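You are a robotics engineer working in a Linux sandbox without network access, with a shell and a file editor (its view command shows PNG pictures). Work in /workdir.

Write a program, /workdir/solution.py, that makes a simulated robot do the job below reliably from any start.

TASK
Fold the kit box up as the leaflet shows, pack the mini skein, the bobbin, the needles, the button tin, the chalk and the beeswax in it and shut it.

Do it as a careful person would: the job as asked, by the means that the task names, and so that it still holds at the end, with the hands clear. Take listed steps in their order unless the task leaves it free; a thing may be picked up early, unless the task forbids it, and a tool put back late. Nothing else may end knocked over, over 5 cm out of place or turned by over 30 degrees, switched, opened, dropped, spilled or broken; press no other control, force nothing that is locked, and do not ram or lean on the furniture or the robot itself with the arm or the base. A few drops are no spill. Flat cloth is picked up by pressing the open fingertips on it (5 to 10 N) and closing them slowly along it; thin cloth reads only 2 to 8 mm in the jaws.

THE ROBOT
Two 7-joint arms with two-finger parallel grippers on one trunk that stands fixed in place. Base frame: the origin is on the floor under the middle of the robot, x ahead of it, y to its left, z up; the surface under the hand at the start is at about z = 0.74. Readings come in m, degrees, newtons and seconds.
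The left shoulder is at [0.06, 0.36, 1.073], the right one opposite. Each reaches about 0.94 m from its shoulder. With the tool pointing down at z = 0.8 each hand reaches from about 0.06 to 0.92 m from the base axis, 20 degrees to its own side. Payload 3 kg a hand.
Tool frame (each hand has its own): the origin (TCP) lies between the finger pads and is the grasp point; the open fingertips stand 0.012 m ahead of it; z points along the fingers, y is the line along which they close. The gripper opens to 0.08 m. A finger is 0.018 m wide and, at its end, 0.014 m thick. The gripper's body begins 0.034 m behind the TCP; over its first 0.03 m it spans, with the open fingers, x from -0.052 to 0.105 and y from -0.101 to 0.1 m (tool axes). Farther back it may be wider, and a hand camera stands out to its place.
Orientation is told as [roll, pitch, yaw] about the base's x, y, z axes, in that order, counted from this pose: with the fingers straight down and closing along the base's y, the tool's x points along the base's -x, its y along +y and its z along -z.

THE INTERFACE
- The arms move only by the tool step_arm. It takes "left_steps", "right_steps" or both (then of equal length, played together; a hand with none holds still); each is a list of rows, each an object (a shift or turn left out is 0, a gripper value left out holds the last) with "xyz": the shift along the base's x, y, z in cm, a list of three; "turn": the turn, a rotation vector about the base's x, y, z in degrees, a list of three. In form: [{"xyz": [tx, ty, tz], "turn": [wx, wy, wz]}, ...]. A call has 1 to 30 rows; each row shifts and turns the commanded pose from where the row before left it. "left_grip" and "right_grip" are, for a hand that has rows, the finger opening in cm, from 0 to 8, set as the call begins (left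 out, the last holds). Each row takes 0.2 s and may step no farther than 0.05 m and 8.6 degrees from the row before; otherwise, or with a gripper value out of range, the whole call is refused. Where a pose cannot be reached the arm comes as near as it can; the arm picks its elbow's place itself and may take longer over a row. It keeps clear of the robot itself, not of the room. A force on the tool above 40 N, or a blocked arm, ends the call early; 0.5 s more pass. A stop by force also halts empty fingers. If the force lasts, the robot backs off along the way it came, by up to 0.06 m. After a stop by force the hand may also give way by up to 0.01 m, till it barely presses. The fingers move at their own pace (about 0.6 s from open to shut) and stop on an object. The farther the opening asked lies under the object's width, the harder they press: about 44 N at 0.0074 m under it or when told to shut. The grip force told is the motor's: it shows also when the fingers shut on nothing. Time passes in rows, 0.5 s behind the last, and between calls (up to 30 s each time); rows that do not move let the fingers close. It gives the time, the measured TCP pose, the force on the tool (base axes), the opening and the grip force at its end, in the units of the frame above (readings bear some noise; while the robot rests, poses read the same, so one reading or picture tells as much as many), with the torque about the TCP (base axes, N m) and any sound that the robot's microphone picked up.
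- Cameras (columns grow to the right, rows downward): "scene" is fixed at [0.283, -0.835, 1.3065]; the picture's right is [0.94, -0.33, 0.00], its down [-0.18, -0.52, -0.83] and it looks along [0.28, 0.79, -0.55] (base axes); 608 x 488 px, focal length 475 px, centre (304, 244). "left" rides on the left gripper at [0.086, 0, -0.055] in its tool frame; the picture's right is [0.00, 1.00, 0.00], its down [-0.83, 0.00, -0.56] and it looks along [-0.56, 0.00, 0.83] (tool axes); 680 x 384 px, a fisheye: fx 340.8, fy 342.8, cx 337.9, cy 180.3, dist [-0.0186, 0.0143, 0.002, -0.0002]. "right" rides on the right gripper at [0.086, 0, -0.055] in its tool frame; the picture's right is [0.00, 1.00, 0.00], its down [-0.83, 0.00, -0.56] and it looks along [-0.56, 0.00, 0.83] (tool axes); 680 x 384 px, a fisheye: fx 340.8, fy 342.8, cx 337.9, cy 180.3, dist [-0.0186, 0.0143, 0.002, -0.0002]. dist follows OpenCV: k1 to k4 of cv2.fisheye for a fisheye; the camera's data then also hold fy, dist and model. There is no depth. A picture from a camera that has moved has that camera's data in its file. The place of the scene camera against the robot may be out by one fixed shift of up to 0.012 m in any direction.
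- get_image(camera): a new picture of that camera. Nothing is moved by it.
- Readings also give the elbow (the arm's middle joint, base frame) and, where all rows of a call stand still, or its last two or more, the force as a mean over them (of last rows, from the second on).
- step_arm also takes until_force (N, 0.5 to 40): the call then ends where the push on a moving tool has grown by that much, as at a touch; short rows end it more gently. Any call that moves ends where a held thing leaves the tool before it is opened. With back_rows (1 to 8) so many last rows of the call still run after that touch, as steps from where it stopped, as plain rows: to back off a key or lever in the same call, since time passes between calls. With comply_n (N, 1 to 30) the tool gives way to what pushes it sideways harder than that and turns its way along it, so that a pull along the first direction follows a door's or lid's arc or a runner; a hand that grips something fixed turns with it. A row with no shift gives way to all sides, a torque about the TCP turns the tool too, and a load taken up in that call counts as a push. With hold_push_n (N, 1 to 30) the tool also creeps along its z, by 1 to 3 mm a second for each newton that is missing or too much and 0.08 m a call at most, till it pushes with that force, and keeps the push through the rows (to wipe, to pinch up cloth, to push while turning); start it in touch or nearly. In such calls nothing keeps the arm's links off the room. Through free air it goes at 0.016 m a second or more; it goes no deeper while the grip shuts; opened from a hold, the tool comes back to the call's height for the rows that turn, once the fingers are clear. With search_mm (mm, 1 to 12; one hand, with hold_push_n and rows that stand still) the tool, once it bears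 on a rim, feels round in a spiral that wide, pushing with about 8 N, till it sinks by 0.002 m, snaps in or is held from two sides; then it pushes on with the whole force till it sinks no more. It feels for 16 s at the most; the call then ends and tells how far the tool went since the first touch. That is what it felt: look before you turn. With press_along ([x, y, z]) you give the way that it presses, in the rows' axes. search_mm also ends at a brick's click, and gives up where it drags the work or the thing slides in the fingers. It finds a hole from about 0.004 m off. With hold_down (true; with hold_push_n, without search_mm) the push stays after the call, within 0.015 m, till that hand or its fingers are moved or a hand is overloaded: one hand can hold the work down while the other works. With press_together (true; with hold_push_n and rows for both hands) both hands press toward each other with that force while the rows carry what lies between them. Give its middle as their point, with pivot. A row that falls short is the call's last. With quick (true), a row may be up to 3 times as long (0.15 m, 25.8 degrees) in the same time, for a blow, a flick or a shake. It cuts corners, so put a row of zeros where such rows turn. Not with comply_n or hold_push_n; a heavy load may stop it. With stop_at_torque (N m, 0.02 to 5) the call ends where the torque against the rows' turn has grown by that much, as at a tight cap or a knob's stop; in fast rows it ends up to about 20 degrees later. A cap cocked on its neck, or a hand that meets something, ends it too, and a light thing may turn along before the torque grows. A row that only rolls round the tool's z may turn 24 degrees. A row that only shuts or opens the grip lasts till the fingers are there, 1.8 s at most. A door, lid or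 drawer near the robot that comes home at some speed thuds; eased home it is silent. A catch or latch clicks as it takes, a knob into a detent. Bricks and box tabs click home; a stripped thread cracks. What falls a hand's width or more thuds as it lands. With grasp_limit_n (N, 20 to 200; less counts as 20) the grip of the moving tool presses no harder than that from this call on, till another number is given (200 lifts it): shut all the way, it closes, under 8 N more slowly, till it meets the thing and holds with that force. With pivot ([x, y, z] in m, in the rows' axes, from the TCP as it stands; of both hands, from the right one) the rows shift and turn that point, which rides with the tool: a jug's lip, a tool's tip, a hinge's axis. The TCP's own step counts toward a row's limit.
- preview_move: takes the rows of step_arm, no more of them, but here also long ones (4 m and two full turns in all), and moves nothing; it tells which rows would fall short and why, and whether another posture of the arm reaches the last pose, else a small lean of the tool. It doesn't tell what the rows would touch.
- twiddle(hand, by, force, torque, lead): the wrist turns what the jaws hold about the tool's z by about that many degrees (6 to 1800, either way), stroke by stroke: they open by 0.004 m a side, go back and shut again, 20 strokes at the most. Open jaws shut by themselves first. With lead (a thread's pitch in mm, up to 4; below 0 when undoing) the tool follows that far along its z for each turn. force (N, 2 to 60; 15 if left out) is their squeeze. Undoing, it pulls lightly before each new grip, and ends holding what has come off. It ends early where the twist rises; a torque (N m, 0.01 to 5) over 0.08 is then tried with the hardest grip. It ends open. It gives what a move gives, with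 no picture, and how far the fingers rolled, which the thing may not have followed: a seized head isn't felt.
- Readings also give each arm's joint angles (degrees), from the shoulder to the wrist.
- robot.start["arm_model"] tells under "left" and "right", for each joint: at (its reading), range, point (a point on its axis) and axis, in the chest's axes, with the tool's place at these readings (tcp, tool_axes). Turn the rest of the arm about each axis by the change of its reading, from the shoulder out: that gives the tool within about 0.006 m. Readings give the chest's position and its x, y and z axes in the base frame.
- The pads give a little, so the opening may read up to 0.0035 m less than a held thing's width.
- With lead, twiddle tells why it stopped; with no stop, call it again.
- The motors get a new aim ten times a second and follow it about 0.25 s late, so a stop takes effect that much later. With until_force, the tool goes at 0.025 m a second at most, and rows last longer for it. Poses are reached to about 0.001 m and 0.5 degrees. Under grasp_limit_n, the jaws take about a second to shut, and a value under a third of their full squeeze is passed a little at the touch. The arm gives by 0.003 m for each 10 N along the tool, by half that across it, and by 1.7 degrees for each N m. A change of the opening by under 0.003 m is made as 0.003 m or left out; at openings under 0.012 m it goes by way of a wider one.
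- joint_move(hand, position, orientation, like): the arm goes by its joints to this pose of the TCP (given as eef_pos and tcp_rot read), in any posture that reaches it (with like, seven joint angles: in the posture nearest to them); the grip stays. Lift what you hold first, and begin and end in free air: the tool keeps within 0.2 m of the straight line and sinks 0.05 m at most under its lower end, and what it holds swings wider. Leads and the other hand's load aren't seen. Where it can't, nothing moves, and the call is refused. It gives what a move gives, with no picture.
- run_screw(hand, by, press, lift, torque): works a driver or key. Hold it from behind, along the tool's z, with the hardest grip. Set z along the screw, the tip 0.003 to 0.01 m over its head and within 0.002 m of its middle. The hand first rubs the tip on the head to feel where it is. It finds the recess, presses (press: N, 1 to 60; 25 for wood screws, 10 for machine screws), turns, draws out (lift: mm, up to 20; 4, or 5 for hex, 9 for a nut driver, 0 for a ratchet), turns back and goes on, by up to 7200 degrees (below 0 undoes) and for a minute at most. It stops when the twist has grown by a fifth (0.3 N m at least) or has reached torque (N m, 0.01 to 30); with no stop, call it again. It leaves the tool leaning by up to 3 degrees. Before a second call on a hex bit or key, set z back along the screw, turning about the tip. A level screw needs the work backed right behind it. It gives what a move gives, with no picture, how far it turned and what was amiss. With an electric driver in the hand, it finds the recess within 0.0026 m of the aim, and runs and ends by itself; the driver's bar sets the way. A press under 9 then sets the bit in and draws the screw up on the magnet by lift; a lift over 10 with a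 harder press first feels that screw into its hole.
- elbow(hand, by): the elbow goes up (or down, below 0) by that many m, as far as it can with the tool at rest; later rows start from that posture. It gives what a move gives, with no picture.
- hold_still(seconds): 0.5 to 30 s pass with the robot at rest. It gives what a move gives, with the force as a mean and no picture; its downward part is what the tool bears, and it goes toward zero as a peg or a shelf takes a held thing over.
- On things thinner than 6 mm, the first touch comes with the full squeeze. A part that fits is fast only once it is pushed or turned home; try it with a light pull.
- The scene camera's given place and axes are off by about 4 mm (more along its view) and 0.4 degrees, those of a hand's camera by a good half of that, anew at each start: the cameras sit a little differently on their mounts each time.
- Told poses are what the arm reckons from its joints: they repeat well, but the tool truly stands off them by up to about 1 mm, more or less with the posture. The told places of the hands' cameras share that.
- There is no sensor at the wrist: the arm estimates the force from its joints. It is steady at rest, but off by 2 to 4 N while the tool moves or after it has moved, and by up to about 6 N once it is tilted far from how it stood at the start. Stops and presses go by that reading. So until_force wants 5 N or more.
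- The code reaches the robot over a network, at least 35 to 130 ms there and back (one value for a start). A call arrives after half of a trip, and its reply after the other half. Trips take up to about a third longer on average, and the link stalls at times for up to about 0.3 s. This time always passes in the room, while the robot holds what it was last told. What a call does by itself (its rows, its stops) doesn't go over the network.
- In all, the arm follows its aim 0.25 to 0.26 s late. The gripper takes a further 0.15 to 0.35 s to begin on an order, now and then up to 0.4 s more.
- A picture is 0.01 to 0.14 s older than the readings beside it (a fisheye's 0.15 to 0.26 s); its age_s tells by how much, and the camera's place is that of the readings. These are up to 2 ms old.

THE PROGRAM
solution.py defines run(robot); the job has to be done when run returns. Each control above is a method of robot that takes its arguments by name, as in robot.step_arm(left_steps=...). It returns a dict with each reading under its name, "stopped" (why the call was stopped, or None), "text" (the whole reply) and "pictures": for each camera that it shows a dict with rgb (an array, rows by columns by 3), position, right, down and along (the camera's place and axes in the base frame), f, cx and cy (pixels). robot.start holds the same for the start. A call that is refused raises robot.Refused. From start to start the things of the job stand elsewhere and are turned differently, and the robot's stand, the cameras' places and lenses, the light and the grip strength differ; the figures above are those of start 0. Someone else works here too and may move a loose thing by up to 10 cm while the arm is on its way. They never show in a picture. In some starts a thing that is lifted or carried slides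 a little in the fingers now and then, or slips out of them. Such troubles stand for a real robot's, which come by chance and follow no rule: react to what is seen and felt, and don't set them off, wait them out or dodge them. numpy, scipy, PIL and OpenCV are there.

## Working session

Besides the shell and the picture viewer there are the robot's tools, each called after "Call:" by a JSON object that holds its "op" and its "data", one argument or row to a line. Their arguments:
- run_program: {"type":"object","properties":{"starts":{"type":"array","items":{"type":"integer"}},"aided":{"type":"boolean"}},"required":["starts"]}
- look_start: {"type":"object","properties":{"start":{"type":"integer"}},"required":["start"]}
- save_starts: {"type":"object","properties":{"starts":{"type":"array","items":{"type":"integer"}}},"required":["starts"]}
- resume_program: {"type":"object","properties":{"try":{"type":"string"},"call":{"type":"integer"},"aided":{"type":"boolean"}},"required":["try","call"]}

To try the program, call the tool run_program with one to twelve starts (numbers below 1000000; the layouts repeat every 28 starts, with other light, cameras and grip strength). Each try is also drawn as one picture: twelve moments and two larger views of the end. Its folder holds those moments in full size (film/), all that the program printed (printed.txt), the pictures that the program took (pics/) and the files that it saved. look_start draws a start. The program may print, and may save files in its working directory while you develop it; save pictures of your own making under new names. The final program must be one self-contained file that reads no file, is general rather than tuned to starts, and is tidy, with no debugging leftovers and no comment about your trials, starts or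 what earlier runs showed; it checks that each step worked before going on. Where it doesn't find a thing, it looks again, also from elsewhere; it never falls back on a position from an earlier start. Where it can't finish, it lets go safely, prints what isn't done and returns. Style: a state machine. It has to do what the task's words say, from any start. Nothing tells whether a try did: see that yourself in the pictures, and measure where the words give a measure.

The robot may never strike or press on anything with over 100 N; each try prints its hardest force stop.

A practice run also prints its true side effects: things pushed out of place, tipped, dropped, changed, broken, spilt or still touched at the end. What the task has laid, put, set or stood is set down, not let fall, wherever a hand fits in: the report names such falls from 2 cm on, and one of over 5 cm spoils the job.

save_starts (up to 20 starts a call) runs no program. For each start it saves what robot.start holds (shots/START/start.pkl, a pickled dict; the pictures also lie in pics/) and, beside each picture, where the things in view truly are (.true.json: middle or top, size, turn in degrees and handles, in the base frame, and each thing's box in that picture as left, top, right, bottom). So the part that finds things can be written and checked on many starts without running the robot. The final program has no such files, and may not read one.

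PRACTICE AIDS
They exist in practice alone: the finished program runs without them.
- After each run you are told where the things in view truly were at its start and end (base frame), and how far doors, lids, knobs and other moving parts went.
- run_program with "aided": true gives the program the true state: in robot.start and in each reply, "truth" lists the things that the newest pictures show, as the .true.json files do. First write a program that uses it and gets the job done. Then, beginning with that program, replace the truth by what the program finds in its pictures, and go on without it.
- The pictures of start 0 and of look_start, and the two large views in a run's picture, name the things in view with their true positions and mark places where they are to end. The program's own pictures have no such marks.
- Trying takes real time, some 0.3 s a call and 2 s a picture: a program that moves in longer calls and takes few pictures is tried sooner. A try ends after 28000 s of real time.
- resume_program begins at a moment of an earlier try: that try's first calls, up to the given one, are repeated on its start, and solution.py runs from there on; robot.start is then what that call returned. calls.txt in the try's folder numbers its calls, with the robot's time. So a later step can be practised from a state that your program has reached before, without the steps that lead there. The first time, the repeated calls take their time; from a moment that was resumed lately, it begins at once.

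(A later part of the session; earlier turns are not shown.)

```bash
cd /workdir; cat v/k2.py | head -60; ls -l --time-style=full-iso runs/083_start17/pics/*.png runs/083_start17/*.pkl | awk '{print $7,$9}' | sort | cut -c1-8,19- | sed 's#runs/083_start17/##' | head -50 | paste - - -; grep -vE '==|things' runs/083_start17/log.txt | sed -n '1,75p' | cut -c1-150
```

```text
import sys; sys.path.insert(0,'/workdir')
from kin import *
exec(open('/workdir/src/a_base.py').read())
np.set_printoptions(precision=0,suppress=True,linewidth=200)
def sol(h,fr,pose,sw=0):
    p,R=fr.pose_to_base(pose); return ik(h,p-R[:,2]*TIP,R,sw)
def P(side,reach,z,tilt,own,v=-0.26,l=10):
    lean = turn("x", -own * l) @ turn("y", -side * tilt)
    return np.array([side * reach, v, z]) + lean @ [-side * 0.04, 0, 0], tool(-90 * own, -side * tilt, own * l)
for xc in (0.40,0.5,0.605):
  for yc in (0.02,-0.03,-0.08):
    fr=Frame(xc,yc,0)
    for sw in (-25,-45):
        tilt=10
        ql,el=sol('left',fr,P(-1,0.125,0.02,tilt,1)); qr,er=sol('right',fr,at(0.151,-0.26,0.004,tool(0,0,-17)),sw)
        m=f'x{xc} y{yc} sw{sw} near {gap(ql,qr)} e{el:.3f},{er:.3f} q4 {ql[3]:.0f}'
        ql,el=sol('left',fr,at(-0.108,-0.26,0.001,tool(0,-9,0))); qr,er=sol('right',fr,P(1,0.125,0.02,tilt,-1),sw)
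        m+=f' far {gap(ql,qr)} e{el:.3f},{er:.3f} q4 {ql[3]:.0f}'
        ql,el=sol('left',fr,at(-0.06,-0.26,0.01,tool())); qr,er=sol('right',fr,at(0.151,-0.26,0.004,tool(0,0,-17)),sw)
        print(m,'over',gap(ql,qr),f'e{el:.3f} q4 {ql[3]:.0f}')
00:00:00 pics/000_left.png	00:00:00 pics/000_right.png	00:00:00 pics/000_scene.png
00:00:00 pics/004_left.png	00:00:00 pics/005_right.png	00:00:00 pics/011_left.png
00:00:00 pics/012_right.png	00:00:00 pics/014_left.png	00:00:00 pics/015_right.png
00:00:00 pics/023_left.png	00:00:00 pics/024_right.png	00:00:00 pics/026_left.png
00:00:00 pics/027_right.png	00:00:00 pics/056_left.png	00:00:00 pics/057_right.png
00:00:00 pics/084_left.png	00:00:00 pics/085_right.png	00:00:00 pics/088_left.png
00:00:00 pics/089_right.png	00:00:00 pics/109_left.png	00:00:00 pics/110_right.png
00:00:00 pics/112_left.png	00:00:00 pics/113_right.png	00:00:00 pics/128_left.png
00:00:00 pics/129_right.png	00:00:00 pics/132_left.png	00:00:00 pics/133_right.png
00:00:00 pics/143_left.png	00:00:00 pics/144_right.png	00:00:00 pics/154_left.png
00:00:00 pics/155_right.png	22:45:34 state_000_survey.pkl	22:46:05 state_010_place_blank.pkl
22:46:33 state_017_place_blank.pkl	22:46:40 state_020_fold_sides.pkl	22:48:36 state_042_fold_sides.pkl
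22:51:02 state_063_fold_sides.pkl	22:51:11 state_066_fold_front_ears.pkl	22:53:28 state_083_fold_front_ears.pkl
22:53:37 state_086_fold_front.pkl	22:54:37 state_100_fold_front.pkl	22:55:27 state_113_fold_front.pkl
22:56:03 state_123_fold_front.pkl	22:56:40 state_133_fold_front.pkl	
1s #1 travel L 320,299,330 F2,2,-2 s-1 EL0.41 | 390,-28 y0 
4s #2 travel R 320,-150,330 F0,-2,-0 s-0 | 390,-28 y0 
4s #3 overlook L 320,300,330 F-1,2,-2 s-1 EL0.41 R 320,-150,330 F0,-1,-1 s-0 | 390,-28 y0 
8s #6 travel L 32,200,200 F1,0,-0 s0 | 2,-0 y0 
12s #7 travel R 32,-339,200 F0,0,0 s-1 | 2,-0 y0 
13s #8 go_home L 32,200,200 F-2,-1,-1 s0 R 32,-339,200 F0,0,0 s-1 | 2,-0 y0 
   table 0.23400000000000012 0.5280000000000011 19743 {'left': array([ 0.8,  0.3, -1. , -0.5, -0.4, -2. ]), 'right': array([ 0.7,  2. , -1.4,  4.6, -2
15s #11 go_home L 32,200,200 F-2,-1,-1 s0 R 32,-339,200 F0,0,0 s-1 | 2,-0 y0 
17s #14 drag_blank L -0,60,6 F-1,1,-2 s2 R -1,-239,6 F1,1,1 s0 | -1,-0 y0 
19s #15 drag_blank L -0,60,4 F0,2,5 s2 R -0,-240,3 F-1,-2,6 s0 | -1,1 y0 
22s #16 drag_blank L 9,-43,4 F1,4,7 s3 R 9,-343,3 F-1,0,8 s0 | 9,-99 y0 
24s #17 drag_blank L -0,60,100 F2,1,-3 s3 R -1,-240,100 F1,-1,-1 s4 | 0,4 y-0 
26s #18 go_home L 22,200,200 F0,1,-1 s-1 R 21,-340,200 F0,-1,-1 s4 | 1,-7 y0 
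27s #21 go_home L 21,201,200 F0,2,-2 s-1 R 17,-340,200 F-0,-1,1 s4 | -1,0 y-0 
30s #24 travel R 141,-200,160 F-1,-1,0 s-23 | -1,0 y-0 
32s #25 close_in L -140,200,160 F1,1,-2 s-7 R 140,-200,160 F-0,-1,-2 s-23 | -1,0 y-0 
35s #26 close_in L -122,0,7 F3,1,-3 s5 R 170,0,8 F-1,-1,1 s-28 | -1,0 y-0 
37s #27 close_in L -122,0,4 F-2,2,3 s6 R 170,-0,4 F1,-2,2 s-28 | -1,0 y-0 
38s #28 close_in L -116,1,4 F-6,4,4 s6 R 163,-0,4 F1,-1,1 s-28 | -1,0 y-0 
40s #29 squeeze L -114,0,4 F-22,4,7 s7 R 161,-1,4 F18,-1,4 s-27 | -0,0 y-0 
42s #30 squeeze L -114,-0,4 F-26,2,4 s7 R 161,-1,4 F22,-1,3 s-27 | -0,-1 y-0 
46s #31 lift_edge L -91,-1,39 F-16,3,12 s21 | -0,-1 y-0 RS=57
50s #32 lift_edge L -167,0,6 F1,1,-0 s1 R 162,-0,4 F-2,-2,5 s-27 | -1,0 y-0 RS=25
52s #33 run L -119,0,36 F-3,0,0 s0 R 162,-0,4 F3,-3,7 s-27 | -0,-1 y-0 RS=82
56s #34 run L -80,-1,28 F-13,5,12 s0 | 2,-1 y-0 RFE=-7 RS=141 RBE=-7
59s #35 run L -77,-1,25 F-11,3,9 s0 | 2,-1 y-0 RFE=-22 RS=146 RBE=-22
62s #36 run L -77,-1,24 F-9,2,7 s0 | 2,-1 y-0 RFE=-25 RS=147 RBE=-26
65s #37 run L -77,-1,24 F-9,2,6 s0 | 2,-1 y-0 RFE=-27 RBE=-28
68s #38 run L -77,-1,24 F-8,0,5 s0 | 2,-1 y-0 
71s #39 run L -77,-1,25 F-6,1,3 s0 | 2,-1 y-0 RBE=-27
74s #40 run L -134,-0,41 F3,1,-1 s1 R 163,0,4 F3,-2,4 s-27 | -0,0 y-0 RFE=-12 RS=88 RBE=-12
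75s #41 run L -134,1,110 F1,0,-2 s1 R 175,0,113 F-0,-1,0 s-28 | -0,0 y-0 
77s #42 run L -140,200,160 F-0,-1,-2 s1 R 140,-199,160 F2,-0,0 s-23 | -0,0 y-0 
79s #43 go_home L 21,200,200 F2,0,-1 s1 R 17,-340,201 F1,-0,-1 s-46 | -0,0 y-0 
82s #46 travel R 140,-200,160 F-1,-2,-1 s-24 | -1,0 y-0 
84s #47 close_in L -140,199,160 F2,2,-4 s2 R 140,-200,160 F1,0,1 s-24 | -1,0 y-0 
86s #48 close_in R 121,0,7 F0,-1,-0 s-39 L -119,-0,5 F-1,2,-2 s-2 | -1,0 y-0 
88s #49 close_in R 121,-0,4 F0,-1,4 s-39 L -119,-0,2 F0,2,0 s-2 | -1,0 y-0 
90s #50 close_in R 115,-1,4 F5,-2,4 s-38 L -111,-1,3 F-2,-1,-4 s-2 | 1,-1 y-0 RS=90
92s #51 squeeze R 113,-2,4 F24,-0,6 s-37 L -111,-2,2 F-21,0,4 s-1 | -0,-2 y-0 RS=92
96s #52 lift_edge R 93,-1,39 F13,-3,10 s-24 | 2,-2 y-0 LS=57 RS=93
100s #53 lift_edge R 166,-0,6 F-0,-1,1 s-22 L -110,-0,2 F1,-2,3 s-2 | 4,-1 y-0 LS=26 RS=89
103s #54 run R 119,-0,37 F6,-2,4 s-19 L -111,-1,2 F-3,-2,2 s-2 | 1,-1 y-0 LS=82 RS=91
106s #55 run R 79,0,30 F9,-2,14 s-17 | 1,-1 y-0 LFE=-6 LS=140 RS=92 LBE=-6
109s #56 run R 77,1,27 F8,-3,13 s-17 | 1,-1 y-0 LFE=-19 LS=145 LBE=-20
112s #57 run R 76,0,25 F7,-2,14 s-17 | 1,-1 y-0 LFE=-27 LS=148 LBE=-27
115s #58 run R 76,0,25 F6,-2,12 s-17 | 1,-1 y-0 LFE=-28 LBE=-28
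118s #59 run R 76,0,25 F6,-2,12 s-17 | 1,-1 y-0 
121s #60 run R 76,0,25 F6,-2,12 s-17 | 1,-1 y-0 
124s #61 run R 133,-0,41 F-1,-0,0 s-20 L -111,-1,2 F-2,1,4 s-2 | 1,-1 y-0 LFE=-13 LS=88 RS=91 LBE=-13
125s #62 run R 133,0,110 F-0,-2,-1 s-17 L -124,0,111 F-1,-0,-5 s0 | 1,-1 y-0 RS=88
127s #63 run L -140,199,160 F0,-1,-2 s1 R 139,-200,160 F0,-1,1 s-10 | 1,-1 y-0 
130s #64 go_home L 21,199,200 F1,0,-1 s1 R 16,-339,201 F1,-0,-0 s17 | 1,-1 y-0 
131s #67 go_home L 19,199,200 F-0,-1,-2 s1 R 15,-340,200 F1,-2,-1 s17 | -1,1 y-0 
133s #70 fold_ear L 18,199,200 F-0,-1,-2 s1 | -1,1 y-0 
136s #71 take_wall R 104,-64,25 F1,-1,1 w40.2 s-16 L 144,137,24 F0,1,-2 s-8 | -1,1 y-0 
138s #72 take_wall R 101,-65,25 F1,-0,1 w2.7 s-16 | -0,-0 y-0 LS=90
142s #73 fold_ear L 69,79,23 F-0,1,-1 s-6 | -0,-0 y-0 LFE=162
145s #74 fold_ear L 69,79,24 F-0,1,-1 s-6 R 102,-64,25 F1,-1,0 w2.3 s-16 | -0,-0 y-0 LFE=161
149s #75 fold_ear L 71,129,110 F1,0,-1 s-5 | -0,-0 y-0 LFE=93
151s #76 leave_wall R 101,-65,110 F0,-2,-0 w39.8 s-13 | -0,-0 y-0 LS=88
152s #77 fold_ear L 71,129,110 F1,1,-3 s-5 | -0,-0 y-0 
155s #78 take_wall R -104,-64,25 F-0,-0,1 w39.8 s-26 L -142,138,23 F-0,-1,-1 s0 | -0,-0 y-0 RS=87 RW=1
156s #79 take_wall R -102,-65,25 F1,-0,0 w2.7 s-26 | -0,-0 y-0 RS=90
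161s #80 fold_ear L -68,79,24 F1,1,-1 s-0 | -0,1 y-0 RFE=160
164s #81 fold_ear L -68,79,24 F1,1,-1 s-0 R -102,-64,25 F-0,-1,2 w2.7 s-25 | -0,1 y-0 RFE=159
168s #82 fold_ear L -70,130,109 F2,-1,-3 s-0 | -0,-0 y-0 RFE=92
170s #83 leave_wall R -101,-64,111 F-0,-0,-0 w39.8 s28 | -0,-0 y-0 RS=88
173s #84 go_home L 18,200,200 F-1,-0,-2 s1 R 16,-340,200 F1,-0,-0 s21 | -0,-0 y-0 
174s #87 go_home L 17,200,200 F-2,-1,-2 s1 R 15,-339,200 F2,0,-0 s21 | -1,0 y-0 
176s #90 raise_fron L 17,200,200 F-2,-1,-2 w40.2 s1 | -1,0 y-0 
180s #91 take_wall R -104,-75,26 F1,-2,1 w39.8 s26 L -59,230,123 F-0,-2,-2 w40.2 s0 | -1,0 y-0 
181s #92 take_wall R -102,-74,26 F-1,-2,-0 w2.7 s26 | -0,0 y-0 RS=90
183s #93 raise_fron R -97,-75,71 F-0,-1,-1 w2.7 s19 | 3,0 y-0 t11 RS=79
186s #94 raise_fron L -60,192,32 F-2,4,-3 w40.6 s-2 | 3,-2 y-0 t11 
```

```bash
cd /workdir && ls && wc -l src/*.py
```

```text
__pycache__
e.py
geo.py
kin.py
lib.py
mk.sh
mont.py
pics
res.py
runs
shots
solution.py
src
start0
steps.py
v
  281 src/a_base.py
  245 src/b_vision.py
  116 src/b_vision2.py
  349 src/c_fold.py
   75 src/c_pack.py
   50 src/c_plan.py
   74 src/c_shut.py
  319 src/d_job.py
  105 src/dev.py
 1614 total
```

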